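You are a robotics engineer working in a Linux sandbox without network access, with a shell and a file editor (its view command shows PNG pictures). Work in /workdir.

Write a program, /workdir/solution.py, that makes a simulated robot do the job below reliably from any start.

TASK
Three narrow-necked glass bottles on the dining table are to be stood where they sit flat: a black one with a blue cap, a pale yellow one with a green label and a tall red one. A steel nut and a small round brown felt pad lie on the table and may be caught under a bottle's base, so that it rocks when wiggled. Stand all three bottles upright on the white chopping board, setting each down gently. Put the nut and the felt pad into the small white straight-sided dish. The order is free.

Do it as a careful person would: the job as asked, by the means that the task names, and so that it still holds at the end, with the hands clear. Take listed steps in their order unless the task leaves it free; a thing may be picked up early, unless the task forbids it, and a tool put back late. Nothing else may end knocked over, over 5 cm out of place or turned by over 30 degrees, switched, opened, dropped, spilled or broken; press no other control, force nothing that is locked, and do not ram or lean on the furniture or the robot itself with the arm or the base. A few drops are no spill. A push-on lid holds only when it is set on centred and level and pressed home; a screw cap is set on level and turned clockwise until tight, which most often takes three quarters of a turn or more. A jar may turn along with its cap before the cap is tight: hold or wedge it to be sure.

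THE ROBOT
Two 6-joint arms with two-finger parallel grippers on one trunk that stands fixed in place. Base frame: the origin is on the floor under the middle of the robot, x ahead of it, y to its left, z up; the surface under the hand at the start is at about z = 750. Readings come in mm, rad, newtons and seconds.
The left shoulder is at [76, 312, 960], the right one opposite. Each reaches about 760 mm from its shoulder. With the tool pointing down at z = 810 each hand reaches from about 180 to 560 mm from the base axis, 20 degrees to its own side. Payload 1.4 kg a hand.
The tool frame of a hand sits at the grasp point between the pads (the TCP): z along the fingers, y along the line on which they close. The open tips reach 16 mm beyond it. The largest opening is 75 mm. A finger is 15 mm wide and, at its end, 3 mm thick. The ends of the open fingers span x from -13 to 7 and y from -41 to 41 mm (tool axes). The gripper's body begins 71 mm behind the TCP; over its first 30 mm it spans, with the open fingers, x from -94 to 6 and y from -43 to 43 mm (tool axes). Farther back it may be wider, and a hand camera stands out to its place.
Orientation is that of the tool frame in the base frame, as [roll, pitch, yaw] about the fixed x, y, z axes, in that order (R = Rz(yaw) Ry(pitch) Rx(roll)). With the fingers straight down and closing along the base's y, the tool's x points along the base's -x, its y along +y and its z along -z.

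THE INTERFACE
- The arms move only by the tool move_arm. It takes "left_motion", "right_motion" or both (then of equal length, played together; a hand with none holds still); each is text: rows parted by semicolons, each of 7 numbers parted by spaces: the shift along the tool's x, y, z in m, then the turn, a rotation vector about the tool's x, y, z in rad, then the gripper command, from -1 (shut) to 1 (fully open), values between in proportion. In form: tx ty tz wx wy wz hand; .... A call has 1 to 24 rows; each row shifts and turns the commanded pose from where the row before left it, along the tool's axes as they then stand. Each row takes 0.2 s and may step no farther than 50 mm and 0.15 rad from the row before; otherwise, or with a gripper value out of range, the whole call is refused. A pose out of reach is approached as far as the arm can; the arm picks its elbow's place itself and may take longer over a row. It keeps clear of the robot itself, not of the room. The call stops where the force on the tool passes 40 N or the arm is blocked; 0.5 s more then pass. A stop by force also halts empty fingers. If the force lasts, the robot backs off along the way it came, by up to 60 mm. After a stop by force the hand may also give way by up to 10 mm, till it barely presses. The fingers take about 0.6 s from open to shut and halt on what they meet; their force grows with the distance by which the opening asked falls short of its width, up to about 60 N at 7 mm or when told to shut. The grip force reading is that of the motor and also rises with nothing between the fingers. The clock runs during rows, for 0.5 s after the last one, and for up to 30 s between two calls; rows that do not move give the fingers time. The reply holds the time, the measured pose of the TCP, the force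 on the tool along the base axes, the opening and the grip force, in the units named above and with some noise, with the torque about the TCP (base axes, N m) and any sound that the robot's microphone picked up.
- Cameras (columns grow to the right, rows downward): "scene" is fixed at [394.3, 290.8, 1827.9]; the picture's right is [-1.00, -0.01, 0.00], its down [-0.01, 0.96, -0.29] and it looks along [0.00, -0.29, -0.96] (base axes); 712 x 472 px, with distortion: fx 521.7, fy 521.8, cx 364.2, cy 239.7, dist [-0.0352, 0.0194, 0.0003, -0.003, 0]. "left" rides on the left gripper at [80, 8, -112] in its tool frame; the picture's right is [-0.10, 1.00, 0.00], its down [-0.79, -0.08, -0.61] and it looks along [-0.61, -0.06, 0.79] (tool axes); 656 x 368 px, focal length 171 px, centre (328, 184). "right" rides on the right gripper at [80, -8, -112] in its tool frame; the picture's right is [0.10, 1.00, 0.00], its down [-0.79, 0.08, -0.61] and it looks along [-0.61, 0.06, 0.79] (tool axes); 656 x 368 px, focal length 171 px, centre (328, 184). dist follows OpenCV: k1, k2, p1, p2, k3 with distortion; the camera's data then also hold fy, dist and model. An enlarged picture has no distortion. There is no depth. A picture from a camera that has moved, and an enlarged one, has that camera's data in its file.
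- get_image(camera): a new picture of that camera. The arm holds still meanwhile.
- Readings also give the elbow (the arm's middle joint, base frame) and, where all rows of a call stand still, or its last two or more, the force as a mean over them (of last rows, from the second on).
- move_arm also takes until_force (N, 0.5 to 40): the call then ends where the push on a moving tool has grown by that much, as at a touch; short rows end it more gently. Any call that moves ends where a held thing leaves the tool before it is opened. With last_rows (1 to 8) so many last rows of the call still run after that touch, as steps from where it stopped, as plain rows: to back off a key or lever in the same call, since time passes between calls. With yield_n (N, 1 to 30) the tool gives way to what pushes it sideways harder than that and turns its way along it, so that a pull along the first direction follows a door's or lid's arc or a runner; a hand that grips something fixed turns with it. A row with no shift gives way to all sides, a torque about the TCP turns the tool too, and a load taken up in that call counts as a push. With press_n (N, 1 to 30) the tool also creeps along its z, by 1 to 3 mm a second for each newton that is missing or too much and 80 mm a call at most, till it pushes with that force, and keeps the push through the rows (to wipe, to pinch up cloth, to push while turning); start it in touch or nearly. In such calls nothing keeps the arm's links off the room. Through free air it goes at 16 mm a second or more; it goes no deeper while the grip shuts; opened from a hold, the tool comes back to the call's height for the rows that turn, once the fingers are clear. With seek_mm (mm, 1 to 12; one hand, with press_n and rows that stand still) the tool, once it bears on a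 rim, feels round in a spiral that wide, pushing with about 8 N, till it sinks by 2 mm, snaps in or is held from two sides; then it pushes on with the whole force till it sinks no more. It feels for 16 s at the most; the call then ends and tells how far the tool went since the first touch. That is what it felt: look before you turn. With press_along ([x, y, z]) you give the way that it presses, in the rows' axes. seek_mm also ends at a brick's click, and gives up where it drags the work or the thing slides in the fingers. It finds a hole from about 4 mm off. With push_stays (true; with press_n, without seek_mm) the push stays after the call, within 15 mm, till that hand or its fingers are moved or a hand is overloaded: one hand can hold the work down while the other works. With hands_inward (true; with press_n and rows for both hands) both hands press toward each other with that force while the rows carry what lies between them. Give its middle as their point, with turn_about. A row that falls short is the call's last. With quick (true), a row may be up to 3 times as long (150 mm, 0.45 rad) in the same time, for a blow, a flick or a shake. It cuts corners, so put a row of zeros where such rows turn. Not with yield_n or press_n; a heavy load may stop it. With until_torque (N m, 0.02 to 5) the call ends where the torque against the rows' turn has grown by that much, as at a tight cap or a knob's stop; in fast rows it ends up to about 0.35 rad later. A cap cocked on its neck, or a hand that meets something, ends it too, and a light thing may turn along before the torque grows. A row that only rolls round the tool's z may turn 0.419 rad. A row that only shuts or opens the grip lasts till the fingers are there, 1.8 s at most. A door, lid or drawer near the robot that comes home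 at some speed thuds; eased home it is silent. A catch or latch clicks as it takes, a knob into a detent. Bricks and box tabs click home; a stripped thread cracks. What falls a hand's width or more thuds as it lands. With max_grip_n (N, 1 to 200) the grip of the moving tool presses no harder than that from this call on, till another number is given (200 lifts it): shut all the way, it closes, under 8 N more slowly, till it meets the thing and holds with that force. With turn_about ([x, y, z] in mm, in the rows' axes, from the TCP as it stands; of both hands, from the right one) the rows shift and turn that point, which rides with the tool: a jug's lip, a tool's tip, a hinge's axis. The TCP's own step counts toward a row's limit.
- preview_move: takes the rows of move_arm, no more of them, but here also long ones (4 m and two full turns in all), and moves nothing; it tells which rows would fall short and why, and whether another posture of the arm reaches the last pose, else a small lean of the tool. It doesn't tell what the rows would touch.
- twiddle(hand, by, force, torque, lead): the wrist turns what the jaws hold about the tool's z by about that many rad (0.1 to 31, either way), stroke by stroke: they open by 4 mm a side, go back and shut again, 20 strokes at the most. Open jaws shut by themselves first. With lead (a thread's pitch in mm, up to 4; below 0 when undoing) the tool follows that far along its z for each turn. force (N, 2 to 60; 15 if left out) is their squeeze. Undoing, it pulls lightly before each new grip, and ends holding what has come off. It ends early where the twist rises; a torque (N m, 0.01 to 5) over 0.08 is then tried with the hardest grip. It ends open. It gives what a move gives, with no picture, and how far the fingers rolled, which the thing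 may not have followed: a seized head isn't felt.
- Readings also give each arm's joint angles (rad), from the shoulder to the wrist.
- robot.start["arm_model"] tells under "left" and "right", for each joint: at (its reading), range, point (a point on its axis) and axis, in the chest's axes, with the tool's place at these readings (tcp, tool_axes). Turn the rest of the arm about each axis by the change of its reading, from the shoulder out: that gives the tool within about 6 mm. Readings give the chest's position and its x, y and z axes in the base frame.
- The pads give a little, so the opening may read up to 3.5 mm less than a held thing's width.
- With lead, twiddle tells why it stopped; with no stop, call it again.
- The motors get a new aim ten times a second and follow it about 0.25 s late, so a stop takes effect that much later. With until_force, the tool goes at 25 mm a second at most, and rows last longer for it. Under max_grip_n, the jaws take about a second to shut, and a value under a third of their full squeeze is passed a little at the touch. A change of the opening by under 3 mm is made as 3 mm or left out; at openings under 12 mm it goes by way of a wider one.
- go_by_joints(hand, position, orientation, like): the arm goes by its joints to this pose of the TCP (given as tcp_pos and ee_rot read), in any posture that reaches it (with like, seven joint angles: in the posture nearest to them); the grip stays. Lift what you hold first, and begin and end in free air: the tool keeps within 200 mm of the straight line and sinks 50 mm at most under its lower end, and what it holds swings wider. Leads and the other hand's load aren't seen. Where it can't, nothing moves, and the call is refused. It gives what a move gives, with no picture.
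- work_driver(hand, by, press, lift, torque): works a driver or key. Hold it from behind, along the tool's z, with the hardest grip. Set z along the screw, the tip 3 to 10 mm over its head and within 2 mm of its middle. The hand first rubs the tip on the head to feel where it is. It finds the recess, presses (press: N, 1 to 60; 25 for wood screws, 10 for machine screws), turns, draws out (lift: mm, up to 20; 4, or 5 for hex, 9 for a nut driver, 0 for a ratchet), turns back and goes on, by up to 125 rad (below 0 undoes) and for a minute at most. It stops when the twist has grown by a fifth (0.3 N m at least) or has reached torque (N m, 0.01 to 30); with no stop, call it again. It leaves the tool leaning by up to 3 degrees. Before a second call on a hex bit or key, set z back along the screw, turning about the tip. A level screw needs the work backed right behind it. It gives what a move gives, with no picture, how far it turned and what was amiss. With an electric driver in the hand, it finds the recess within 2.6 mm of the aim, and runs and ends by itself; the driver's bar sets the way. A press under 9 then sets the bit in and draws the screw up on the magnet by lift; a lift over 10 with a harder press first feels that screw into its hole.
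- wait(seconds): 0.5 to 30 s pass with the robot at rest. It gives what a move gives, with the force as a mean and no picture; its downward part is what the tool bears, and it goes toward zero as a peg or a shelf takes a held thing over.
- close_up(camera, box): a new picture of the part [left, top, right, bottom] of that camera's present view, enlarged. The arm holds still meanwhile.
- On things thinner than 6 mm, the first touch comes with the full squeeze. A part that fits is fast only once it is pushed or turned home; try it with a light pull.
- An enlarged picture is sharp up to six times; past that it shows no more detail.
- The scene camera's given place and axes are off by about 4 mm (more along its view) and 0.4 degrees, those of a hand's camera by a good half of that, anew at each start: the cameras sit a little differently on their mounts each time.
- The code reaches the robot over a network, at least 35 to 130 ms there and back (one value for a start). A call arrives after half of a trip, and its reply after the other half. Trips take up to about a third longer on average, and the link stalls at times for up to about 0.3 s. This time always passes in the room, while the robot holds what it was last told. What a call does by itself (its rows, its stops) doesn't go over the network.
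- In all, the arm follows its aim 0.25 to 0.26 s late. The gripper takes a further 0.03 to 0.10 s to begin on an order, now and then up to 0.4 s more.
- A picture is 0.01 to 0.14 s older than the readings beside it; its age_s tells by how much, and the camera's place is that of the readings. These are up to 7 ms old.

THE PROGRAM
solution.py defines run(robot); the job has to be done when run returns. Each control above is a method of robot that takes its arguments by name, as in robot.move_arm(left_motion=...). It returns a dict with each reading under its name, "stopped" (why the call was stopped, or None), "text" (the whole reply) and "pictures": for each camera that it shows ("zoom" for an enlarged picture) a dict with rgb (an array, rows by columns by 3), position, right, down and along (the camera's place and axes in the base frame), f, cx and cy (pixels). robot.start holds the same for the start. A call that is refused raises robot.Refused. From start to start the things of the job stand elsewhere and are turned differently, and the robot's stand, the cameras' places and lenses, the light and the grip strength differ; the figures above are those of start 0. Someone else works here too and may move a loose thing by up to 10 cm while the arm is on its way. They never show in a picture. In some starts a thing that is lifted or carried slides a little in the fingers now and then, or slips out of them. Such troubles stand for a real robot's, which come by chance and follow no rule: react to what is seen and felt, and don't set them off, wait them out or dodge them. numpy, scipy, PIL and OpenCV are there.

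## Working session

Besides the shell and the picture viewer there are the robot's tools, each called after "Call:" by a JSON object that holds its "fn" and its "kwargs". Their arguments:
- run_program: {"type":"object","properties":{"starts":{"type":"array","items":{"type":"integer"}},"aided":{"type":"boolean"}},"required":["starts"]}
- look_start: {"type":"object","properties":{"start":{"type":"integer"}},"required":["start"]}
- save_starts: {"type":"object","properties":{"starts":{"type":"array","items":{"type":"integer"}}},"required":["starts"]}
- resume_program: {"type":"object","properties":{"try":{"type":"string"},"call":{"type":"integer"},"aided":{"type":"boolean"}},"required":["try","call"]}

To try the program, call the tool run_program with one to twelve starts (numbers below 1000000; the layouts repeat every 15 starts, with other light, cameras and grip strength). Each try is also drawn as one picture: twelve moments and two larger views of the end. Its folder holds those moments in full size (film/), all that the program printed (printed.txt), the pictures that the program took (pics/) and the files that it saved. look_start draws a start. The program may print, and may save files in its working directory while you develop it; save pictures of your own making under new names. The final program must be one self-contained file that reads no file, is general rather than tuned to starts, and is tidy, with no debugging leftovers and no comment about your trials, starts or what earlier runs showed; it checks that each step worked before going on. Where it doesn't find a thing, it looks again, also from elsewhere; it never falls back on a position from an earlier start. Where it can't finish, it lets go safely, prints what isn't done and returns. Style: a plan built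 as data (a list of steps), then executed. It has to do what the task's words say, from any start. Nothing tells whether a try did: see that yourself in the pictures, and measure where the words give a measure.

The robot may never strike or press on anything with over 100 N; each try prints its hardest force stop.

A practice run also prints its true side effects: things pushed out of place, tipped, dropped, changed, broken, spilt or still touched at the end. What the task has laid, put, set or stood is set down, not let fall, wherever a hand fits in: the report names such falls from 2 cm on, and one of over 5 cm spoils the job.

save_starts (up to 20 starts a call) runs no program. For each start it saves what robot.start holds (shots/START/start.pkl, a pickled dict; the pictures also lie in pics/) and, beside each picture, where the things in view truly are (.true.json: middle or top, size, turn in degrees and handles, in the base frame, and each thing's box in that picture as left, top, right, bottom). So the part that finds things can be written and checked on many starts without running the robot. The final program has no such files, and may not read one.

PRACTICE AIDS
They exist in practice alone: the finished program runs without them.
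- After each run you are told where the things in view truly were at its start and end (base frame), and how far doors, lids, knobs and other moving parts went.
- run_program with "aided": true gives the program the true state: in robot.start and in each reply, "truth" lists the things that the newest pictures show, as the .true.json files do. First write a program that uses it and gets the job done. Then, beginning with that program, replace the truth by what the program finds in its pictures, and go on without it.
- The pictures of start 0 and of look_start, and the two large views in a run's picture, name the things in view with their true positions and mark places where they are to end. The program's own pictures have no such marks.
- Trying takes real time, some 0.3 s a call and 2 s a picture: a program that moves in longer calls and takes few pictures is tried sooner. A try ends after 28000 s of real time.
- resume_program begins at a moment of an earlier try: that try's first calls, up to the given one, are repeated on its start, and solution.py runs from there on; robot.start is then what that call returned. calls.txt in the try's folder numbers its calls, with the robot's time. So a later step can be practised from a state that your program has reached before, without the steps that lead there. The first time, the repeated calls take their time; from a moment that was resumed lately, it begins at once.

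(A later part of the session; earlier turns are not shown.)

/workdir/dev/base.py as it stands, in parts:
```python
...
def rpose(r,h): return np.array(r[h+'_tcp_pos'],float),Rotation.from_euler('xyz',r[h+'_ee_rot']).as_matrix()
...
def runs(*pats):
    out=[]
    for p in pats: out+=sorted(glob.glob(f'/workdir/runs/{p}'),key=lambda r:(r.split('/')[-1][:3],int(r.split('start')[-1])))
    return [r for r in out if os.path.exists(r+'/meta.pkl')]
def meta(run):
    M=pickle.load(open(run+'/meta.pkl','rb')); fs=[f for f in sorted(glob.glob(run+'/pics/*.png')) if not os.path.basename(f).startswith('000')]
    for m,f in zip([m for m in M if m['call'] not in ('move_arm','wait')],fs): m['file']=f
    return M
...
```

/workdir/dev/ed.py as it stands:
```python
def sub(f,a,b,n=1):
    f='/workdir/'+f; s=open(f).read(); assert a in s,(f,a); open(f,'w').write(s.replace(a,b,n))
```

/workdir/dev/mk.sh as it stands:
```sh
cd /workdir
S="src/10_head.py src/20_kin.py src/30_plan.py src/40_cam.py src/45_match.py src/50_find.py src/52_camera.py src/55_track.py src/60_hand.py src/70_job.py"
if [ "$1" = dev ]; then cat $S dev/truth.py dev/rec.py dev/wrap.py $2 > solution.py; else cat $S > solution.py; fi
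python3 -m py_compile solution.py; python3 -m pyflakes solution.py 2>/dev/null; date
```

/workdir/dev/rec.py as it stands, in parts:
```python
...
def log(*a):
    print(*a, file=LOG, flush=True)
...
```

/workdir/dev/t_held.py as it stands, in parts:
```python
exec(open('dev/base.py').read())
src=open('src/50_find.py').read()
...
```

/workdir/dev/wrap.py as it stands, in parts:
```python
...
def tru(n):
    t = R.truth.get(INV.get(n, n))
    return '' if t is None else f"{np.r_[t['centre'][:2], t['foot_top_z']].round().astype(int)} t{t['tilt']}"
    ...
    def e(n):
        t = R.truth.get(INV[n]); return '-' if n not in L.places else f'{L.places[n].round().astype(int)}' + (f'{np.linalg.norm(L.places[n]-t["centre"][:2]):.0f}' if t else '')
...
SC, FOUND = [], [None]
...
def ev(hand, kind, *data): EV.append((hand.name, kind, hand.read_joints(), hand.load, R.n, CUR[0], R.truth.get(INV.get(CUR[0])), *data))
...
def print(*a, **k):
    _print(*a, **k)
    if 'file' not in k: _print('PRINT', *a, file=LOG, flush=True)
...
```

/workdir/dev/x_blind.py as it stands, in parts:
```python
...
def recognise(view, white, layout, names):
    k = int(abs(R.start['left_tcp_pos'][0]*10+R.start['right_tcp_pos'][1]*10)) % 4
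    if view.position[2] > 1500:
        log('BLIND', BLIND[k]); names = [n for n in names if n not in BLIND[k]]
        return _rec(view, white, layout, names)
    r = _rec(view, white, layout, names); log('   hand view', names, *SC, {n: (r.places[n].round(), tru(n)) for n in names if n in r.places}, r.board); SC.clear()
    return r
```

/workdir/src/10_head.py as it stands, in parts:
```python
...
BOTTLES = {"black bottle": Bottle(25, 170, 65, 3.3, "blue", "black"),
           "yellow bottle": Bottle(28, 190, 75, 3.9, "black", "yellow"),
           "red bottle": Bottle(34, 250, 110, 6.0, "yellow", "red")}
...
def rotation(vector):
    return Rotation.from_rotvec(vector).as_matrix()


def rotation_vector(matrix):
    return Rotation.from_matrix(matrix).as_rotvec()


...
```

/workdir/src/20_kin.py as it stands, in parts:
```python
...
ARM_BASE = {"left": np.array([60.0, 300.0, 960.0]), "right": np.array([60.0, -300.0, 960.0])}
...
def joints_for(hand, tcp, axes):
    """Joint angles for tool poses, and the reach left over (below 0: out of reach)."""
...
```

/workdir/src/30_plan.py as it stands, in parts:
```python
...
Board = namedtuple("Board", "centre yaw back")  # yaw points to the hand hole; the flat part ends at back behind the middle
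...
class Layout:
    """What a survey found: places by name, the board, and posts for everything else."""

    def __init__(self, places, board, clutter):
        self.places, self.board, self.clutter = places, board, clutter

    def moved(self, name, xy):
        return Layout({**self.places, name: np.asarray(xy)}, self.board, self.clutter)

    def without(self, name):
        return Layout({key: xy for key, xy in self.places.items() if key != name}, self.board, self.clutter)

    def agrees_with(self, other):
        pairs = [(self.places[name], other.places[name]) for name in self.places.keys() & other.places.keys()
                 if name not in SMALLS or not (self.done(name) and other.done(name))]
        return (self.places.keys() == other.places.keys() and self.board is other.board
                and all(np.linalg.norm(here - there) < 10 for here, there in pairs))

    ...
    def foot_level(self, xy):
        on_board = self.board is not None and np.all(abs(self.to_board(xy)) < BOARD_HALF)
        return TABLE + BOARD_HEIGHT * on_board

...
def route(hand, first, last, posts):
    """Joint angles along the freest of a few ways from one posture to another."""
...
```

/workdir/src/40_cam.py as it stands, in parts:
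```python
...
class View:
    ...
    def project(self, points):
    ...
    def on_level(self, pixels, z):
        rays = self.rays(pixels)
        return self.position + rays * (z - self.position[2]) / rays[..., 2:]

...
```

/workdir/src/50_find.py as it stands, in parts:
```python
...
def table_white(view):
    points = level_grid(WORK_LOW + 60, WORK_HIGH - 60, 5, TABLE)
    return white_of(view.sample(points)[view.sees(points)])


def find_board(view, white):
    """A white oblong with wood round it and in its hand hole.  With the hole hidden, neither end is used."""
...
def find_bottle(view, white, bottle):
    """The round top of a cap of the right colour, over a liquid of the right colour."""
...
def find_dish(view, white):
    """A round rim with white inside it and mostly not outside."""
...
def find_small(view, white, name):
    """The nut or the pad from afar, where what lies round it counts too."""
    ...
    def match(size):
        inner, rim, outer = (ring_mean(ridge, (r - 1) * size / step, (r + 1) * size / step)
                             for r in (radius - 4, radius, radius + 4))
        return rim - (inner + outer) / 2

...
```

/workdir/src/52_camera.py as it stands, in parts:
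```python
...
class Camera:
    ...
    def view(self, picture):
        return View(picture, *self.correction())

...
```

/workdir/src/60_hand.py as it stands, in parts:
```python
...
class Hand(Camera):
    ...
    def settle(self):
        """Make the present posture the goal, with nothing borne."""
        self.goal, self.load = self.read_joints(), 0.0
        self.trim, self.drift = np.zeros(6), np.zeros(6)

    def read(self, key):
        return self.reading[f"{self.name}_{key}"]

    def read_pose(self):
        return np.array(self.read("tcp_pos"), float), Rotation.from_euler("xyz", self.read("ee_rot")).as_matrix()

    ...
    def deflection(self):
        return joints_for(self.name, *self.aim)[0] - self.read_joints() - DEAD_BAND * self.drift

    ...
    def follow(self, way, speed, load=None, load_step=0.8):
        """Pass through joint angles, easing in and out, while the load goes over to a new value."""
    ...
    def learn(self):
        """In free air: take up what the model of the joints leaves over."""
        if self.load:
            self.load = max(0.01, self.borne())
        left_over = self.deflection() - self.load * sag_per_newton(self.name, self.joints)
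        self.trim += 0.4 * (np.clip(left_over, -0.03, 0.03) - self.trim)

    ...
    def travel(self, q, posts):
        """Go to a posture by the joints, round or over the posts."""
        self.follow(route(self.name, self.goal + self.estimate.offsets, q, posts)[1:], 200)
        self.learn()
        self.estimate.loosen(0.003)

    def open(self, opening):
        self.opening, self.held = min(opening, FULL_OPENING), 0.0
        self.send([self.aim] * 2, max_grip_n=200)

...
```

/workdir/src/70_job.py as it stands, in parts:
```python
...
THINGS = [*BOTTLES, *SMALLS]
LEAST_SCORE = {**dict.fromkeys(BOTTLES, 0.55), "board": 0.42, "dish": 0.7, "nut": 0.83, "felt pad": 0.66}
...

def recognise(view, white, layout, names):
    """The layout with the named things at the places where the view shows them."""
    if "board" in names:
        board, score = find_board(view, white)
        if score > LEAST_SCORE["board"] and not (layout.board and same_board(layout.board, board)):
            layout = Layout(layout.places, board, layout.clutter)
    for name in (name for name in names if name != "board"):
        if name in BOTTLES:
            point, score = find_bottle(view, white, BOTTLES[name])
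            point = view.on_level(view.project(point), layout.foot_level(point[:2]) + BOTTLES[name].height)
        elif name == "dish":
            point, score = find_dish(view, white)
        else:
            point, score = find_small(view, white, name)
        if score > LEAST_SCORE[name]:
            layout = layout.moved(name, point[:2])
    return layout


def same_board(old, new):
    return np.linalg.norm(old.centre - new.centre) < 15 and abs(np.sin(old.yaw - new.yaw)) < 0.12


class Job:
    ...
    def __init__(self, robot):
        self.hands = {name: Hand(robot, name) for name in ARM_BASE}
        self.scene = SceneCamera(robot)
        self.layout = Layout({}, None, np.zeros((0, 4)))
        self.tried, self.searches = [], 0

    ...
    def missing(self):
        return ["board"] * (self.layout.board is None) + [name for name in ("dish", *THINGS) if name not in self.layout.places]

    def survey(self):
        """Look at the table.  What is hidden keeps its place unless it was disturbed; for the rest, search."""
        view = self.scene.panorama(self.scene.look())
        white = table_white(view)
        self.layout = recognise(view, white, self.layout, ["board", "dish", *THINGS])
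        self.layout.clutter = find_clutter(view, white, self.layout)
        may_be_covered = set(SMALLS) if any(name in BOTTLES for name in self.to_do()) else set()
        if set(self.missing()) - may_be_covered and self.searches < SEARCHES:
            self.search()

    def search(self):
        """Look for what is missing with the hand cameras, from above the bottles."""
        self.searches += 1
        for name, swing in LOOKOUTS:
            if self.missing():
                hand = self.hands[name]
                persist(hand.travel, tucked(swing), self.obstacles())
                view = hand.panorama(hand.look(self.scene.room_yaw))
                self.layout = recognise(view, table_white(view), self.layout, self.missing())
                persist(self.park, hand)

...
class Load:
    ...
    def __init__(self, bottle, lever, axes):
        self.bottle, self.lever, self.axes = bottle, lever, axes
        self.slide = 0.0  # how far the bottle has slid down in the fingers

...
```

```bash
cd /workdir; for s in 11 14 2 13 9 5; do echo "-- $s"; grep -m1 BLIND runs/013_start$s/log.txt; grep -E "hand view" runs/013_start$s/log.txt | sed 's/array//g; s/np.float64//g' | cut -c1-330 | head -9; done; grep -E "SURVEY|PRINT" runs/013_start5/log.txt | cut -c1-170 | tail -22
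```

```text
-- 11
BLIND ['felt pad', 'black bottle']
   hand view ['black bottle', 'felt pad'] boa 0.83 dis 0.97 bot 0.87 bot 0.87 sma 0.95 bot 0.93 sma 0.87 {'black bottle': (([448., 216.]), '[467 206 750 920] t0'), 'felt pad': (([ 511., -229.]), '[ 530 -255  750  754] t0')} Board(centre=([628., -40.]), yaw=(4.60766922526503), back=(140.0))
-- 14
BLIND ['dish', 'yellow bottle']
   hand view ['dish', 'yellow bottle'] boa 0.94 bot 0.96 bot 0.98 sma 0.83 sma 0.93 dis 0.96 bot 0.26 {'dish': (([317., -23.]), '[338 -37 750 795] t0')} Board(centre=([592.,  76.]), yaw=(4.71238898038469), back=(140.0))
   hand view ['yellow bottle'] bot 0.75 {'yellow bottle': (([ 345., -203.]), '[ 338 -205  750  940] t0')} Board(centre=([592.,  76.]), yaw=(4.71238898038469), back=(140.0))
-- 2
BLIND ['board', 'red bottle', 'nut']
   hand view ['board', 'red bottle', 'nut'] dis 0.98 bot 0.96 bot 0.87 sma 0.83 boa 0.78 bot 0.67 sma 0.95 {'red bottle': (([498., 277.]), '[ 505  256  750 1000] t0'), 'nut': (([278., 144.]), '[277 132 750 756] t0')} Board(centre=([600.,   0.]), yaw=(4.76474885794452), back=(140.0))
   hand view ['red bottle'] dis 0.98 bot 0.96 bot 0.89 sma 0.83 bot 0.74 {'red bottle': (([488., 274.]), '[ 505  259  750 1000] t0')} Board(centre=([600.,   0.]), yaw=(4.76474885794452), back=(140.0))
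   hand view ['red bottle'] dis 0.98 bot 0.96 bot 0.88 sma 0.83 bot 0.75 {'red bottle': (([509., 282.]), '[ 504  263  750 1000] t0')} Board(centre=([600.,   0.]), yaw=(4.76474885794452), back=(140.0))
-- 13
BLIND ['nut']
   hand view ['nut'] boa 0.77 dis 0.98 bot 0.90 bot 0.85 bot 0.87 sma 0.90 sma 0.94 {'nut': (([326.,  14.]), '[323  16 750 756] t0')} Board(centre=([620.,   4.]), yaw=(1.4660765716752369), back=(140.0))
-- 9
BLIND ['nut']
   hand view ['nut'] boa 0.72 dis 0.97 bot 0.93 bot 0.75 bot 0.92 sma 0.84 sma 0.88 {'nut': (([292., -68.]), '[377  68 750 756] t0')} Board(centre=([576.,  24.]), yaw=(1.5184364492350666), back=(140.0))
   hand view ['nut'] boa 0.72 dis 0.97 bot 0.93 bot 0.75 bot 0.92 sma 0.82 sma 0.95 {'nut': (([389.,  65.]), '[377  68 750 756] t0')} Board(centre=([576.,  24.]), yaw=(1.5184364492350666), back=(140.0))
-- 5
BLIND ['board', 'red bottle', 'nut']
   hand view ['board', 'red bottle', 'nut'] dis 0.95 bot 0.94 bot 0.88 sma 0.84 boa 0.58 bot 0.80 sma 0.90 {'red bottle': (([715., 173.]), '[ 712  180  750 1000] t0'), 'nut': (([321., 155.]), '[323 169 750 756] t0')} Board(centre=([ 604., -124.]), yaw=(4.76474885794452), back=98.0)
   hand view ['red bottle'] dis 0.95 bot 0.95 bot 0.90 sma 0.83 bot 0.37 {} Board(centre=([ 604., -124.]), yaw=(4.76474885794452), back=98.0)
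   hand view ['red bottle'] bot 0.44 {} Board(centre=([ 604., -124.]), yaw=(4.76474885794452), back=98.0)
   hand view ['red bottle'] bot 0.37 {} Board(centre=([ 604., -124.]), yaw=(4.76474885794452), back=98.0)
   hand view ['red bottle'] bot 0.44 {} Board(centre=([ 604., -124.]), yaw=(4.76474885794452), back=98.0)
   hand view ['red bottle'] dis 0.95 bot 0.94 bot 0.90 sma 0.81 bot 0.33 {} Board(centre=([ 604., -124.]), yaw=(4.76474885794452), back=98.0)
   hand view ['red bottle'] bot 0.40 {} Board(centre=([ 604., -124.]), yaw=(4.76474885794452), back=98.0)
   hand view ['red bottle'] bot 0.34 {} Board(centre=([ 604., -124.]), yaw=(4.76474885794452), back=98.0)
   hand view ['red bottle'] bot 0.59 {'red bottle': (([711., 175.]), '[ 713  176  750 1000] t0')} Board(centre=([ 604., -124.]), yaw=(4.76474885794452), back=98.0)
PRINT yellow bottle: the board has been moved
336 SURVEY dis [ 296 -148]2 bla [342  67]3 yel [ 496 -387]2 red [715 173]8 fel [ 341 -303]2 nut [321 155]15 board (array([ 604., -124.]), 273, 98) clutter 14
PRINT black bottle: the board has been moved
384 SURVEY dis [ 296 -148]2 bla [345  70]2 yel [ 496 -387]2 red [715 173]8 fel [ 341 -303]2 nut [321 155]15 board (array([ 604., -124.]), 273, 98) clutter 14
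PRINT black bottle: the board has been moved
431 SURVEY dis [ 296 -148]2 bla [345  73]2 yel [ 496 -387]2 red [715 173]8 fel [ 341 -303]2 nut [321 155]15 board (array([ 604., -124.]), 273, 98) clutter 14
PRINT black bottle: the board has been moved
480 SURVEY dis [ 296 -148]2 bla [348  68]1 yel [ 496 -387]2 red [715 173]8 fel [ 341 -303]2 nut [321 155]15 board (array([ 604., -124.]), 273, 98) clutter 14
PRINT black bottle: the board has been moved
527 SURVEY dis [ 296 -148]2 bla [350  68]2 yel [ 496 -387]2 red [715 173]8 fel [ 341 -303]2 nut [321 155]15 board (array([ 604., -124.]), 273, 98) clutter 14
PRINT black bottle: the board has been moved
577 SURVEY dis [ 296 -148]2 bla [351  68]1 yel [ 496 -387]2 red [715 173]8 fel [ 341 -303]2 nut [321 155]15 board (array([ 604., -124.]), 273, 98) clutter 14
PRINT red bottle: the board has been moved
663 SURVEY dis [ 296 -148]2 bla [351  68]1 yel [ 496 -387]2 red - fel [ 341 -303]2 nut [321 155]15 board (array([ 604., -124.]), 273, 98) clutter 16
724 SURVEY dis [ 296 -148]2 bla [350  68]3 yel [ 496 -387]2 red [711 175]2 fel [ 288 -146]3 nut [321 155]15 board (array([ 604., -124.]), 273, 98) clutter 16
PRINT red bottle: the board has been moved
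781 SURVEY dis [ 296 -148]2 bla [350  68]3 yel [ 496 -387]2 red - fel [ 289 -147]2 nut [321 155]15 board (array([ 604., -124.]), 273, 98) clutter 17
839 SURVEY dis [ 298 -148]2 bla [350  68]3 yel [ 496 -387]2 red - fel [ 289 -147]3 nut - board (array([ 604., -124.]), 273, 98) clutter 17
PRINT Not done: the black bottle is not on the board.
PRINT Not done: the yellow bottle is not on the board.
PRINT Not done: the red bottle is not seen on the board.
PRINT Not done: the nut is not seen in the dish.
```

```bash
cd /workdir; python3 - <<'E'
import glob,re
for f in sorted(glob.glob('runs/01[123]*/log.txt')):
    L=open(f).read().split('\n'); out=[]; cur=None
    for i,l in enumerate(L):
        if l.startswith('== '): cur=l.split()[1]
        if 'opened' in l and cur in('nut','felt') and 'scores' in L[i+1]: out.append(cur+' '+L[i+1].split()[-1])
    print(f[5:-8],*out,end=' | ')
E
tail -16 runs/013_start5/log.txt | cut -c1-190
```

```text
011_start11 nut 0.84 | 011_start12 felt 0.83 nut 0.91 | 011_start14 nut 0.83 | 011_start6 felt 0.88 nut 0.93 | 011_start7 felt 0.89 nut 0.92 | 011_start9 felt 0.70 nut 0.93 | 012_start11 felt 0.83 | 012_start14 felt 0.58 nut 0.90 | 012_start15 felt 0.86 nut 0.90 | 012_start16 felt 0.88 nut 0.90 | 012_start17 felt 0.79 nut 0.91 | 012_start19 felt 0.88 nut 0.89 | 012_start20 felt 0.81 nut 0.87 | 012_start23 felt 0.76 nut 0.92 | 012_start25 felt 0.88 nut 0.93 | 012_start28 felt 0.86 nut 0.93 | 013_start11 nut 0.84 felt 0.81 | 013_start13 felt 0.87 nut 0.93 | 013_start14 felt 0.85 nut 0.87 | 013_start2 felt 0.86 nut 0.91 | 013_start5 felt 0.89 nut 0.59 | 013_start9 felt 0.77 nut 0.93 | 812 touched   [339.9 158.3 765.6] e [19.5 -6.2  8. ] w 0.0 -2.5 op 49.6 | [328 167 750 756] t0
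814 sight sma 0.90 miss [ 2.4 -2.   0. ] rel [ 4.  19.   7.2] off [-18  13 -12  26  27  11] | [328 167 750 756] t0
814 at        [338.5 159.3 765.2] e [19.5 -6.2  8. ] w 0.0 -2.4 op 49.6 | [328 167 750 756] t0
815 shut      [323.9 167.  763.3] e [4.9 1.2 5.6] w 0.0 -0.7 op 13.2 | [328 167 750 757] t0
820 sight rim 0.74 miss [-7.4 -1.   4.2] rel [  6.3 -10.   21.1] off [ -7  17 -14  29  30  12] | [ 297 -146  750  795] t0
825 to open   [ 298.4 -149.9  775.6] e [ 8.2 -8.2  4.6] w 0.0 -4.7 op 13.0 | [ 304 -148  757  767] t9
826 opened    [ 299.1 -149.3  776.6] e [ 8.9 -7.6  5.6] w 0.0 -4.9 op 20.0 | [ 305 -149  754  766] t23
      scores sma 0.59
BLIND ['board', 'red bottle', 'nut']
839 SURVEY dis [ 298 -148]2 bla [350  68]3 yel [ 496 -387]2 red - fel [ 289 -147]3 nut - board (array([ 604., -124.]), 273, 98) clutter 17
      scores dis 0.95 bot 0.95 bot 0.91 sma 0.60
PRINT Not done: the black bottle is not on the board.
PRINT Not done: the yellow bottle is not on the board.
PRINT Not done: the red bottle is not seen on the board.
PRINT Not done: the nut is not seen in the dish.
real 1785 {'move_arm': 1324, 'get_image': 140, 'close_up': 216, 'wait': 2} calls 839
```

```bash
cd /workdir; grep -v scores runs/013_start5/log.txt | tail -26 | head -16 | cut -c1-190; for f in runs/01[123]*/log.txt; do awk -v f=${f:5:11} '/^== /{if(n>1)printf "%s %s x%d; ", f, c, n; c=$2; n=0} /touched/{n++} END{if(n>1)printf "%s %s x%d; ", f, c, n}' $f; done
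```

```text
770 to open   [716.9 179.1 998.4] e [0. 0. 0.] w 0.0 -2.3 op 30.9 | [ 718  175  749 1003] t3
771 opened    [716.4 178.6 999.6] e [-0.5 -0.5  1.2] w 0.0 -2.3 op 74.5 | [ 713  171  750 1000] t0
772 backed    [ 639.5  152.  1006.6] e [ -3.6  -1.  -12.6] w 0.0 -5.6 op 74.5 | [ 713  171  750 1000] t0
BLIND ['board', 'red bottle', 'nut']
781 SURVEY dis [ 296 -148]2 bla [350  68]3 yel [ 496 -387]2 red - fel [ 289 -147]2 nut [321 155]15 board (array([ 604., -124.]), 273, 98) clutter 17
== nut left [ 61.  90. -62.  76.]  5
784 sight sma 0.93 miss [-2.6 12.9  3.2] rel [-6.  20.6 55.3] off [-21  21 -19  16  27   9] | [323 169 750 756] t0
790 sight sma 0.92 miss [-1.  -0.4  2.5] rel [ 2.8 16.5 13.4] off [-22  23 -21  17  27   9] | [323 169 750 756] t0
796 touched   [338.5 157.1 763.9] e [18.2 -6.8  6.2] w 0.0 -3.6 op 49.7 | [325 168 750 756] t0
798 sight sma 0.89 miss [ 1.9 -0.6 -2.5] rel [ 2.  18.9  7.7] off [-21  15 -18  23  26   9] | [325 168 750 756] t0
804 touched   [338.6 157.7 765.5] e [18.3 -6.8  7.8] w 0.0 -3.4 op 49.7 | [326 167 750 756] t0
806 sight sma 0.91 miss [ 1.9 -0.2 -2.5] rel [ 2.8 18.9  7.6] off [-20  14 -16  24  27  10] | [326 167 750 756] t0
812 touched   [339.9 158.3 765.6] e [19.5 -6.2  8. ] w 0.0 -2.5 op 49.6 | [328 167 750 756] t0
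814 sight sma 0.90 miss [ 2.4 -2.   0. ] rel [ 4.  19.   7.2] off [-18  13 -12  26  27  11] | [328 167 750 756] t0
814 at        [338.5 159.3 765.2] e [19.5 -6.2  8. ] w 0.0 -2.4 op 49.6 | [328 167 750 756] t0
815 shut      [323.9 167.  763.3] e [4.9 1.2 5.6] w 0.0 -0.7 op 13.2 | [328 167 750 757] t0
011_start9/ felt x2; 012_start23 nut x2; 013_start5/ nut x3; 
```

```bash
cd /workdir; python3 - <<'E'
exec(open('dev/base.py').read())
import re,collections
C=collections.Counter(); ex={}
for run in runs('01[123]*'):
    M=pickle.load(open(run+'/meta.pkl','rb'))
    for m in M:
        if m['call']!='move_arm': continue
        for k,v in m['last'].items():
            if k in('time','stopped') or re.match(r'(left|right)_|chest',k): continue
            kk=re.sub(r'[-\d.]+','#',k); C[kk]+=1; ex.setdefault(kk,[]).append((run[-11:],m['n'],k if k!=kk else '',v))
for k,n in C.items(): print(n,k,str(ex[k][:3])[:400])
M=pickle.load(open('runs/013_start5/meta.pkl','rb'))
for m in M[735:775]:
    if m['call']=='move_arm': print(m['n'],m['last']['left_tcp_pos'],m['last']['left_force'],[ (k,v) for k,v in m['last'].items() if not re.match(r'(left|right)_|chest|time|stopped|.* joints allow',k)])
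E
```

```text
1502 left joints allow a turn about the tool's z of [('/011_start6', 1, '', [2.094, -2.094]), ('/011_start6', 2, '', [2.094, -2.094]), ('/011_start6', 54, '', [2.094, -2.094])]
1214 right joints allow a turn about the tool's z of [('/011_start6', 3, '', [2.094, -2.094]), ('/011_start6', 11, '', [2.094, -2.094]), ('/011_start6', 12, '', [2.094, -2.094])]
4 stopped in row # (left hand) [('012_start11', 75, 'stopped in row 3 (left hand)', 'the held thing left the tool; the commanded pose is now the measured one'), ('012_start11', 155, 'stopped in row 5 (left hand)', 'the held thing left the tool; the commanded pose is now the measured one'), ('012_start14', 122, 'stopped in row 5 (left hand)', 'the held thing left the tool; the commanded pose is now the measured one')]
25 the right forearm leant on something, up to # N [('012_start11', 250, 'the right forearm leant on something, up to 8 N', ''), ('012_start11', 251, 'the right forearm leant on something, up to 14 N', ''), ('012_start11', 252, 'the right forearm leant on something, up to 12 N', '')]
57 stops so far [('012_start11', 252, '', 1), ('012_start11', 253, '', 1), ('012_start11', 254, '', 1)]
9 stopped in row # (right hand) [('012_start11', 252, 'stopped in row 2 (right hand)', 'the arm was blocked (forearm on something outside); the commanded pose is now the measured one'), ('012_start11', 273, 'stopped in row 2 (right hand)', 'the arm was blocked (forearm on something outside); the commanded pose is now the measured one'), ('012_start11', 297, 'stopped in row 2 (right hand)', 'the arm was blocked (forearm on someth
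1 left hand out of reach, approached as far as the arm can [('/013_start5', 771, '', "row 1 (row 1: the arm can't take that pose from this posture; short by 0.0 mm and 0.052 rad)")]
736 [706.8, 179.4, 1004.1] [-10.7, 2.7, -12.0] []
737 [709.3, 178.2, 1007.6] [-10.7, 3.2, -10.6] []
738 [708.7, 177.3, 1008.2] [-4.9, 1.6, -10.7] []
739 [709.2, 178.3, 1008.1] [-2.8, 1.0, -7.9] []
742 [676.5, 87.0, 1008.6] [10.1, -3.8, -7.0] []
743 [676.5, 89.3, 1016.0] [-3.6, 1.5, -9.6] []
746 [640.4, 1.0, 1018.3] [1.8, -0.8, -8.1] []
749 [604.2, -85.8, 1036.5] [-4.6, 4.2, -7.3] []
750 [604.4, -85.6, 1035.4] [-3.4, 2.4, -7.8] []
751 [605.1, -85.6, 1030.6] [-5.3, 3.7, -7.5] []
753 [605.1, -85.6, 1030.6] [-6.8, 5.5, -8.1] []
754 [606.5, -86.7, 1028.0] [-6.9, 4.6, -8.4] []
757 [645.3, -1.6, 1022.4] [3.3, -1.7, -8.2] []
758 [643.8, -0.4, 1022.3] [9.5, -6.9, -5.5] []
759 [641.4, 0.8, 1022.0] [1.8, -1.6, -8.9] []
762 [673.1, 90.8, 1037.7] [-8.9, 3.5, -9.8] []
763 [674.9, 89.5, 1041.3] [-7.5, 2.9, -8.4] []
764 [675.7, 90.0, 1039.4] [-5.7, 1.5, -7.4] []
765 [676.1, 89.3, 1038.0] [-3.9, 0.8, -6.3] []
768 [712.4, 176.9, 1037.4] [2.6, -1.0, -5.6] []
769 [717.2, 179.7, 1014.9] [8.2, -3.4, -1.4] []
770 [720.7, 181.5, 1011.2] [5.3, -3.2, 5.2] []
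771 [720.2, 181.0, 1012.4] [1.1, -1.2, 0.3] [('left hand out of reach, approached as far as the arm can', "row 1 (row 1: the arm can't take that pose from this posture; short by 0.0 mm and 0.052 rad)")]
772 [643.3, 153.5, 1018.1] [6.2, -2.4, 0.7] []
773 [133.9, 528.2, 1037.3] [1.1, 3.6, 2.7] []
```

```bash
cd /workdir; cat > dev/t_aim.py <<'E'
exec(open('dev/base.py').read())
import sys
def aims(run,h):
    M=pickle.load(open(run+'/meta.pkl','rb')); first=next(i for i,m in enumerate(M) if h+'_motion' in m['kw'])
    st=json.load(open(run+'/pics/000_'+h+'.json')) if 0 else None
    p,R=rpose(M[first-1]['last'],h) if first else (None,None)
    for m in M:
        if h+'_motion' not in m['kw']: continue
        if p is not None:
            for row in m['kw'][h+'_motion'].split(';'):
                v=np.array(row.split(),float); p=p+R@v[:3]*1000; R=R@rotation(v[3:6])
        if m['text'] or p is None: p,R=rpose(m['last'],h)
        yield m,p,R
if __name__=='__main__':
  np.set_printoptions(precision=3)
  for m,p,R in aims('runs/013_start5','left'):
    if 762<m['n']<800:
        q,s=joints_for('left',p,R); pr,Rr=rpose(m['last'],'left'); qr=joints_for('left',pr,Rr)[0]
        print(m['n'],q,round(s),q-qr,(p-pr).round(),rotation_vector(Rr.T@R))
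E
python3 dev/t_aim.py
```

```text
763 [-0.413  0.676  1.047 -0.072  0.402 -0.179] 41 [ 0.003 -0.03  -0.073 -0.149  0.015 -0.006] [15. -2. 86.] [ 0.023 -0.232 -0.104]
764 [-0.411  0.681  1.046 -0.075  0.399 -0.178] 41 [ 0.004 -0.029 -0.072 -0.151  0.012 -0.005] [15. -2. 85.] [ 0.026 -0.231 -0.102]
765 [-0.411  0.684  1.053 -0.077  0.396 -0.176] 42 [ 0.004 -0.029 -0.065 -0.15   0.008 -0.003] [15. -3. 81.] [ 0.027 -0.224 -0.097]
768 [-0.305  0.832  0.767  0.13   0.602 -0.273] 18 [ 0.004 -0.024 -0.089 -0.106  0.024 -0.008] [12.  3. 77.] [ 0.021 -0.182 -0.131]
769 [-0.306  0.819  0.958 -0.051  0.593 -0.271] 33 [ 0.001 -0.029 -0.045 -0.095 -0.002 -0.023] [11. -4. 58.] [ 0.037 -0.134 -0.117]
770 [-0.304  0.884  1.037 -0.016  0.594 -0.247] 40 [ 0.003  0.035 -0.018  0.043 -0.014 -0.022] [  0.  -1. -23.] [-0.001  0.051  0.011]
771 [-0.304  0.884  1.037 -0.016  0.594 -0.247] 40 [ 0.004  0.037 -0.019  0.043 -0.016 -0.024] [  1.  -0. -24.] [-0.001  0.052  0.009]
772 [-0.412  0.569  1.441 -0.145  0.706 -0.266] 90 [ 0.006 -0.001 -0.091  0.139 -0.017 -0.041] [ 3. -1. 13.] [ 0.002  0.038 -0.012]
773 [ 1.26  -0.143  1.599  1.414 -0.031 -0.025] 115 [-0.055  0.061 -0.172  0.137  0.053 -0.03 ] [ 6. -1. 28.] [-0.038  0.029  0.021]
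782 [-0.366  0.283  2.105  0.742 -0.013 -1.458] 208 [ 0.001 -0.025 -0.061  0.138 -0.022  0.003] [-7. -1. 20.] [-0.049  0.028  0.001]
785 [-0.314  0.386  2.213  0.53  -0.035 -1.409] 231 [ 0.003 -0.039 -0.037  0.136 -0.026  0.006] [-11.   0.  18.] [-0.055  0.035  0.002]
786 [-0.312  0.36   2.194  0.545 -0.042 -1.404] 227 [ 0.003 -0.062 -0.055  0.15  -0.03   0.009] [-3. -3. 28.] [-0.028  0.035  0.005]
787 [-0.311  0.354  2.193  0.546 -0.048 -1.401] 227 [ 0.    -0.059 -0.055  0.144 -0.028  0.006] [-3. -4. 27.] [-0.025  0.032  0.005]
788 [-0.313  0.35   2.192  0.547 -0.05  -1.4  ] 227 [ 0.001 -0.055 -0.056  0.146 -0.029  0.008] [-4. -3. 26.] [-0.03   0.034  0.006]
791 [-0.309  0.38   2.215  0.512 -0.053 -1.397] 232 [ 0.001 -0.044 -0.034  0.136 -0.03   0.008] [-11.  -1.  19.] [-0.052  0.039  0.005]
792 [-0.311  0.363  2.199  0.524 -0.054 -1.396] 228 [ 0.    -0.057 -0.048  0.142 -0.031  0.009] [-5. -3. 25.] [-0.031  0.037  0.007]
793 [-0.309  0.362  2.199  0.524 -0.056 -1.396] 228 [ 0.004 -0.058 -0.049  0.143 -0.032  0.01 ] [-5. -3. 26.] [-0.03   0.037  0.004]
794 [-0.308  0.362  2.199  0.524 -0.057 -1.395] 228 [ 0.003 -0.059 -0.049  0.143 -0.033  0.009] [-5. -3. 26.] [-0.029  0.039  0.004]
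795 [-0.308  0.418  2.225  0.462 -0.058 -1.395] 234 [-0.002 -0.013 -0.024  0.099 -0.019  0.005] [-12.  -0.   8.] [-0.057  0.03   0.004]
796 [-0.314  0.434  2.228  0.442 -0.052 -1.402] 235 [-0.008 -0.008 -0.007  0.065 -0.01  -0.004] [-12.  -1.   4.] [-0.048  0.019  0.001]
799 [-0.311  0.369  2.196  0.519 -0.052 -1.399] 228 [-0.005 -0.068 -0.038  0.135 -0.011  0.   ] [-5. -2. 26.] [-0.027  0.016  0.004]
```

```bash
cd /workdir; cat > dev/t_aim2.py <<'E'
import sys; sys.argv=['x']; __name__='x'
exec(open('dev/t_aim.py').read())
for run in runs('012_start1[5-9]','013_start2','013_start5','012_start25'):
  for h in ARM_BASE:
    out=[]
    for m,p,R in aims(run,h):
        q,s=joints_for(h,p,R); pr,Rr=rpose(m['last'],h); qr=joints_for(h,pr,Rr)[0]
        if abs(abs(qr[0])-1.25)<.08 and abs(qr[2]-1.6)<.2: out.append(f"{np.linalg.norm(p-pr):.0f}/{1000*np.linalg.norm(rotation_vector(Rr.T@R)):.0f}")
    print(run[-11:],h[0],*out)
E
python3 dev/t_aim2.py
```

```text
012_start15 l 0/0 2/6 2/8 5/10 1/6
012_start15 r 2/4 4/7
012_start16 l 0/0 3/10 3/5 2/8 1/8
012_start16 r 1/2 3/5 4/12
012_start17 l 0/0 3/11 2/12 5/7
012_start17 r 2/6 4/10 2/8
012_start19 l 0/0 3/0 4/11 4/4
012_start19 r 1/4 3/10 4/12 3/15
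/013_start2 l 0/0 2/3 4/9 3/10 3/4 3/5 4/8 2/9 8/6 4/15 9/15 5/10
/013_start2 r 2/4 4/9 4/15 4/6 5/16 4/5 2/9 10/12 4/12 9/20 4/8 4/15 3/9
/013_start5 l 2/4 2/8 3/8 3/9 3/6 3/6 1/5 2/7 29/52 29/56
/013_start5 r 2/3 2/4 2/4 3/12 1/9 3/4 5/12 5/7 5/12 6/11 3/5 2/9 2/2 1/5 4/13 2/5 3/2
012_start25 l 0/0 4/9 3/12 4/5 4/11
012_start25 r 2/6 5/7 6/3
```

```bash
cd /workdir; cat > dev/t_aim2.py <<'E'
import sys; sys.argv=['x']; __name__='x'
exec(open('dev/t_aim.py').read())
np.set_printoptions(precision=3)
D=[]
for run in runs('01[23]*'):
  T={(e[0],e[4]) for e in pickle.load(open(run+'/ev.pkl','rb')) if e[1]=='travel'}
  for h in ARM_BASE:
    for m,p,R in aims(run,h):
        if (h,m['n']) in T:
            d=joints_for(h,p,R)[0]-joints_for(h,*rpose(m['last'],h))[0]; D.append(abs(d))
            if abs(d).max()>.04: print(run[-11:],m['n'],d)
print(len(D),np.percentile(D,[50,90,99],axis=0))
E
python3 dev/t_aim2.py
```

```text
012_start11 211 [ 0.008  0.021 -0.043  0.028  0.004  0.01 ]
012_start11 346 [-0.018 -0.012  0.041 -0.023  0.026 -0.012]
/013_start2 525 [-0.     0.012 -0.043  0.036  0.     0.004]
/013_start5 773 [-0.055  0.061 -0.172  0.137  0.053 -0.03 ]
/013_start5 782 [ 0.001 -0.025 -0.061  0.138 -0.022  0.003]
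/013_start5 818 [ 0.008 -0.001 -0.088  0.112 -0.054 -0.003]
/013_start5 831 [-0.072  0.076 -0.18   0.13   0.064 -0.049]
273 [[0.005 0.008 0.008 0.007 0.004 0.004]
 [0.012 0.018 0.022 0.017 0.01  0.01 ]
 [0.023 0.028 0.069 0.117 0.033 0.018]]
```

```bash
cd /workdir; python3 - <<'E'
exec(open('/workdir/dev/ed.py').read())
H='src/60_hand.py'
sub(H,'''        self.follow(route(self.name, self.goal + self.estimate.offsets, q, posts)[1:], 200)
        self.learn()
''','''        self.follow(route(self.name, self.goal + self.estimate.offsets, q, posts)[1:], 200)
        if not self.load and abs(self.deflection()).max() > 0.05:  # the arm has replaced a command by one of its own
            self.aim = self.read_pose()
            self.settle()
            self.follow(q[None], 80)
        self.learn()
''')
P='src/30_plan.py'
sub(P,'''    def agrees_with(self, other):''','''    def filled_from(self, other):
        """With what only the other layout has, once that is fitted onto the things that both have."""
        pairs = [(xy, self.places[name]) for name, xy in other.places.items()
                 if name in self.places and np.linalg.norm(xy - self.places[name]) < 70]
        pairs = np.reshape(pairs, (-1, 2, 2)) @ (1, 1j)
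        middles = pairs.sum(0) / max(len(pairs), 1)
        theirs, ours = (pairs - middles).T
        factor = 1 + (ours - theirs) @ theirs.conj() / (abs(theirs) @ abs(theirs) + 60**2)

        def fitted(xy):
            point = middles[1] + factor * (xy @ (1, 1j) - middles[0])
            return np.array([point.real, point.imag])

        board = other.board and Board(fitted(other.board.centre), other.board.yaw + np.angle(factor), other.board.back)
        places = {name: fitted(xy) for name, xy in other.places.items()}
        return Layout({**places, **self.places}, self.board or board, self.clutter)

    def agrees_with(self, other):''')
sub(P,'''    def __init__(self, places, board, clutter):
        self.places, self.board, self.clutter = places, board, clutter
''','''    def __init__(self, places=(), board=None, clutter=()):
        self.places, self.board, self.clutter = dict(places), board, np.reshape(clutter, (-1, 4))
''')
J='src/70_job.py'
s=open(J).read(); a=s.index('def recognise'); b=s.index('def same_board')
s=s[:a]+'''def recognise(view, white, layout):
    """The layout with all that the view shows at the places where it shows them."""
    board, score = find_board(view, white)
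    if score > LEAST_SCORE["board"] and not (layout.board and same_board(layout.board, board)):
        layout = Layout(layout.places, board, layout.clutter)
    for name in ("dish", *THINGS):
        if name in BOTTLES:
            point, score = find_bottle(view, white, BOTTLES[name])
            point = view.on_level(view.project(point), layout.foot_level(point[:2]) + BOTTLES[name].height)
        elif name == "dish":
            point, score = find_dish(view, white)
        else:
            point, score = find_small(view, white, name)
        if score > LEAST_SCORE[name]:
            layout = layout.moved(name, point[:2])
    return layout


'''+s[b:]
open(J,'w').write(s)
sub(J,'recognise(view, white, self.layout, ["board", "dish", *THINGS])','recognise(view, white, self.layout)')
sub(J,'self.layout = recognise(view, table_white(view), self.layout, self.missing())','self.layout = self.layout.filled_from(recognise(view, table_white(view), Layout()))')
sub(J,'Layout({}, None, np.zeros((0, 4)))','Layout()')
E
cat > dev/x_blind.py <<'E'


# dev test: the fixed camera is blind to some things
_rec = recognise
BLIND = {0: ['nut'], 1: ['felt pad', 'black bottle'], 2: ['dish', 'yellow bottle'], 3: ['board', 'red bottle', 'nut']}
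def recognise(view, white, layout):
    k = int(abs(R.start['left_tcp_pos'][0]*10+R.start['right_tcp_pos'][1]*10)) % 4
    r = _rec(view, white, layout)
    if view.position[2] > 1500:
        log('BLIND', BLIND[k])
        for n in BLIND[k]:
            if n == 'board': r = Layout(r.places, layout.board, r.clutter)
            else: r = r.moved(n, layout.places[n]) if n in layout.places else r.without(n)
        return r
    log('   hand view', *SC, {n: (r.places[n].round(), tru(n)) for n in r.places}, r.board); SC.clear()
    return r
E
sh dev/mk.sh dev dev/x_blind.py
```

```text
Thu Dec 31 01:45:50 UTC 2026
```

Call:
{"fn": "run_program", "kwargs": {"starts": [2,5,11,14], "aided": true}}

```text
start 2: the program ran to its end; ended at 256 s after 241 calls; force stops 0; side effects: none; picture: runs/014_start2/film.png
truly, at the start (base frame, mm): soy sauce bottle middle [404.0, 244.0, 835.0], turned 100.0 degrees; chopping board middle [590.0, -30.0, 755.0], turned -90.0 degrees; steel nut middle [277.0, 132.0, 753.0], turned 101.0 degrees; ramekin middle [395.0, 31.0, 773.0], turned -24.0 degrees; salad dressing bottle middle [389.0, -339.0, 845.0], turned 61.0 degrees; felt pad middle [400.0, -110.0, 752.0], turned -23.0 degrees; rosehip syrup bottle middle [505.0, 256.0, 875.0], turned 96.0 degrees; used cereal bowl middle [600.0, 400.0, 780.0], turned -90.0 degrees
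truly, at the end (base frame, mm): soy sauce bottle middle [634.0, 57.0, 846.0], turned 85.0 degrees; chopping board middle [590.0, -30.0, 755.0], turned -90.0 degrees; steel nut middle [392.0, 36.0, 761.0], turned 98.0 degrees; ramekin middle [395.0, 31.0, 773.0], turned -24.0 degrees; salad dressing bottle middle [623.0, -71.0, 856.0], turned 89.0 degrees; felt pad middle [398.0, 31.0, 756.0], turned -6.0 degrees; rosehip syrup bottle middle [552.0, 8.0, 886.0], turned 71.0 degrees
felt pad: the felt pad is not where it was seen
Done: the bottles stand on the board, and the nut and the felt pad lie in the dish.

start 5: the program ran to its end; ended at 678 s after 549 calls; force stops 0; side effects: none; picture: runs/014_start5/film.png
truly, at the start (base frame, mm): soy sauce bottle middle [342.0, 70.0, 835.0], turned -180.0 degrees; chopping board middle [590.0, -80.0, 755.0], turned -90.0 degrees; steel nut middle [323.0, 169.0, 753.0], turned 43.0 degrees; ramekin middle [297.0, -146.0, 773.0], turned 167.0 degrees; salad dressing bottle middle [487.0, -390.0, 845.0], turned 154.0 degrees; felt pad middle [343.0, -302.0, 752.0], turned -94.0 degrees; rosehip syrup bottle middle [712.0, 180.0, 875.0], turned -117.0 degrees
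truly, at the end (base frame, mm): soy sauce bottle middle [546.0, -121.0, 846.0], turned -179.0 degrees; chopping board middle [590.0, -80.0, 755.0], turned -90.0 degrees; steel nut middle [295.0, -145.0, 761.0], turned 8.0 degrees; ramekin middle [297.0, -146.0, 773.0], turned 167.0 degrees; salad dressing bottle middle [495.0, -382.0, 845.0], turned 154.0 degrees; felt pad middle [291.0, -150.0, 756.0], turned -46.0 degrees; rosehip syrup bottle middle [547.0, -30.0, 886.0], turned -170.0 degrees
yellow bottle: the board has been moved
yellow bottle: the board has been moved
yellow bottle: the board has been moved
yellow bottle: the right hand lost its grip
yellow bottle: the board has been moved
yellow bottle: the board has been moved
red bottle: the board has been moved
Not done: the yellow bottle is not on the board.

start 11: the program ran to its end; ended at 262 s after 231 calls; force stops 0; side effects: none; picture: runs/014_start11/film.png
truly, at the start (base frame, mm): soy sauce bottle middle [467.0, 206.0, 835.0], turned 153.0 degrees; chopping board middle [629.0, -37.0, 755.0], turned -98.0 degrees; steel nut middle [457.0, -62.0, 753.0], turned -90.0 degrees; ramekin middle [383.0, -42.0, 773.0], turned 69.0 degrees; salad dressing bottle middle [326.0, -307.0, 845.0], turned -74.0 degrees; felt pad middle [530.0, -255.0, 752.0], turned 119.0 degrees; rosehip syrup bottle middle [663.0, 194.0, 875.0], turned 70.0 degrees; used cereal bowl middle [600.0, 350.0, 780.0], turned -90.0 degrees
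truly, at the end (base frame, mm): soy sauce bottle middle [659.0, -17.0, 846.0], turned 127.0 degrees; chopping board middle [629.0, -37.0, 755.0], turned -98.0 degrees; ramekin middle [383.0, -42.0, 773.0], turned 69.0 degrees; salad dressing bottle middle [579.0, -70.0, 856.0], turned -43.0 degrees; felt pad middle [383.0, -39.0, 762.0], turned -163.0 degrees; rosehip syrup bottle middle [591.0, 31.0, 886.0], turned 55.0 degrees
Done: the bottles stand on the board, and the nut and the felt pad lie in the dish.

start 14: the program ran to its end; ended at 349 s after 278 calls; force stops 0; side effects: none; picture: runs/014_start14/film.png
truly, at the start (base frame, mm): soy sauce bottle middle [321.0, 297.0, 835.0], turned 147.0 degrees; chopping board middle [590.0, 70.0, 755.0], turned -90.0 degrees; steel nut middle [454.0, 174.0, 753.0], turned -46.0 degrees; ramekin middle [338.0, -37.0, 773.0], turned -59.0 degrees; salad dressing bottle middle [338.0, -205.0, 845.0], turned 174.0 degrees; felt pad middle [306.0, -134.0, 752.0], turned 42.0 degrees; rosehip syrup bottle middle [566.0, 275.0, 875.0], turned -99.0 degrees; egg cup middle [600.0, -350.0, 776.0], turned -90.0 degrees
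truly, at the end (base frame, mm): soy sauce bottle middle [553.0, 154.0, 846.0], turned 123.0 degrees; chopping board middle [590.0, 70.0, 755.0], turned -90.0 degrees; ramekin middle [338.0, -36.0, 773.0], turned -59.0 degrees; salad dressing bottle middle [552.0, 45.0, 856.0], turned 178.0 degrees; felt pad middle [334.0, -29.0, 761.0], turned 161.0 degrees; rosehip syrup bottle middle [634.0, 106.0, 886.0], turned -115.0 degrees
yellow bottle: the left hand lost its grip
Done: the bottles stand on the board, and the nut and the felt pad lie in the dish.
```

```bash
cd /workdir; for s in 2 5 11 14; do grep -m1 SURVEY runs/014_start$s/log.txt | cut -c1-170; done; grep -E "==|boa 0|PRINT" runs/014_start5/log.txt | grep -v "hand view" | cut -c1-120 | head -30; grep -h -oE "scores boa [0-9.]+$|sight boa [0-9.]+|sl .*boa" runs/01[1-4]*/log.txt | head -3;  grep -h -oE "sight boa [0-9.]+" runs/01[1-4]*/log.txt | awk '{print $3}' | sort -n | tr '\n' ' '
```

```text
 20 SURVEY dis [398  39]9 bla [406 252]8 yel [ 392 -330]10 red [507 263]7 fel [ 402 -101]9 nut [278 139]7 board (array([597. , -21.7]), 271, 140) clutter 20
 20 SURVEY dis [ 298 -148]2 bla [342  68]2 yel [ 486 -392]2 red [687 175]26 fel [ 342 -303]1 nut [321 159]10 board (array([582.2, -97.5]), 273, 140) clutter 28
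 20 SURVEY dis [384 -42]1 bla [487 213]21 yel [ 328 -309]3 red [663 192]2 fel [ 523 -265]12 nut [458 -63]2 board (array([628., -40.]), 264, 140) clutter 8
 27 SURVEY dis [339 -29]8 bla [318 304]7 yel [ 338 -198]7 red [565 281]6 fel [ 303 -128]7 nut [452 181]7 board (array([592.,  76.]), 270, 140) clutter 16
== yellow bottle right [ 30. -12.  17.] [ 623.5 -123.6] 27
PRINT yellow bottle: the board has been moved
      scores boa 0.92 dis 0.95 bot 0.95 bot 0.90 bot 0.98 sma 0.82 sma 0.94
== yellow bottle right [30. 18. 17.] [ 623.5 -123.6] 10
PRINT yellow bottle: the board has been moved
      scores boa 0.92 dis 0.95 bot 0.95 bot 0.91 bot 0.98 sma 0.82 sma 0.94
== yellow bottle right [ 30. -41.  17.] [ 623.5 -123.6] 10
PRINT yellow bottle: the board has been moved
      scores boa 0.92 dis 0.95 bot 0.95 bot 0.89 bot 0.98 sma 0.82 sma 0.94
== yellow bottle right [ 30. -11.  17.] [ 623.5 -123.6] 12
PRINT yellow bottle: the right hand lost its grip
      scores boa 0.92 dis 0.95 bot 0.94 bot 0.91 bot 0.98 sma 0.84 sma 0.94
== yellow bottle right [30. 49. 17.] [ 623.5 -123.6] 12
PRINT yellow bottle: the board has been moved
      scores boa 0.92 dis 0.95 bot 0.95 bot 0.90 bot 0.98 sma 0.84 sma 0.94
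== yellow bottle right [ 30. -71.  17.] [ 623.5 -123.6] 12
PRINT yellow bottle: the board has been moved
      scores boa 0.92 dis 0.95 bot 0.95 bot 0.90 bot 0.98 sma 0.82 sma 0.94
== black bottle left [ 30. -39. -40.] [ 542.8 -111.3] 7
      scores boa 0.90 dis 0.95 bot 0.91 bot 0.88 bot 0.98 sma 0.82 sma 0.94
== red bottle left [ 30. -11. -31.] [599.1 -28.6] 6
PRINT red bottle: the board has been moved
== felt pad right [-1. 90. 48. 76.]  1
== red bottle left [ 20.  19. -35.] [539.1 -31.4] 19
      scores boa 0.80 dis 0.94 bot 0.91 bot 0.88 bot 0.98 sma 0.82 sma 0.94
== nut left [-28.  90. -62.  76.]  0
      scores boa 0.80 dis 0.94 bot 0.91 bot 0.90 bot 0.98 sma 0.44 sma 0.85
PRINT Not done: the yellow bottle is not on the board.
```

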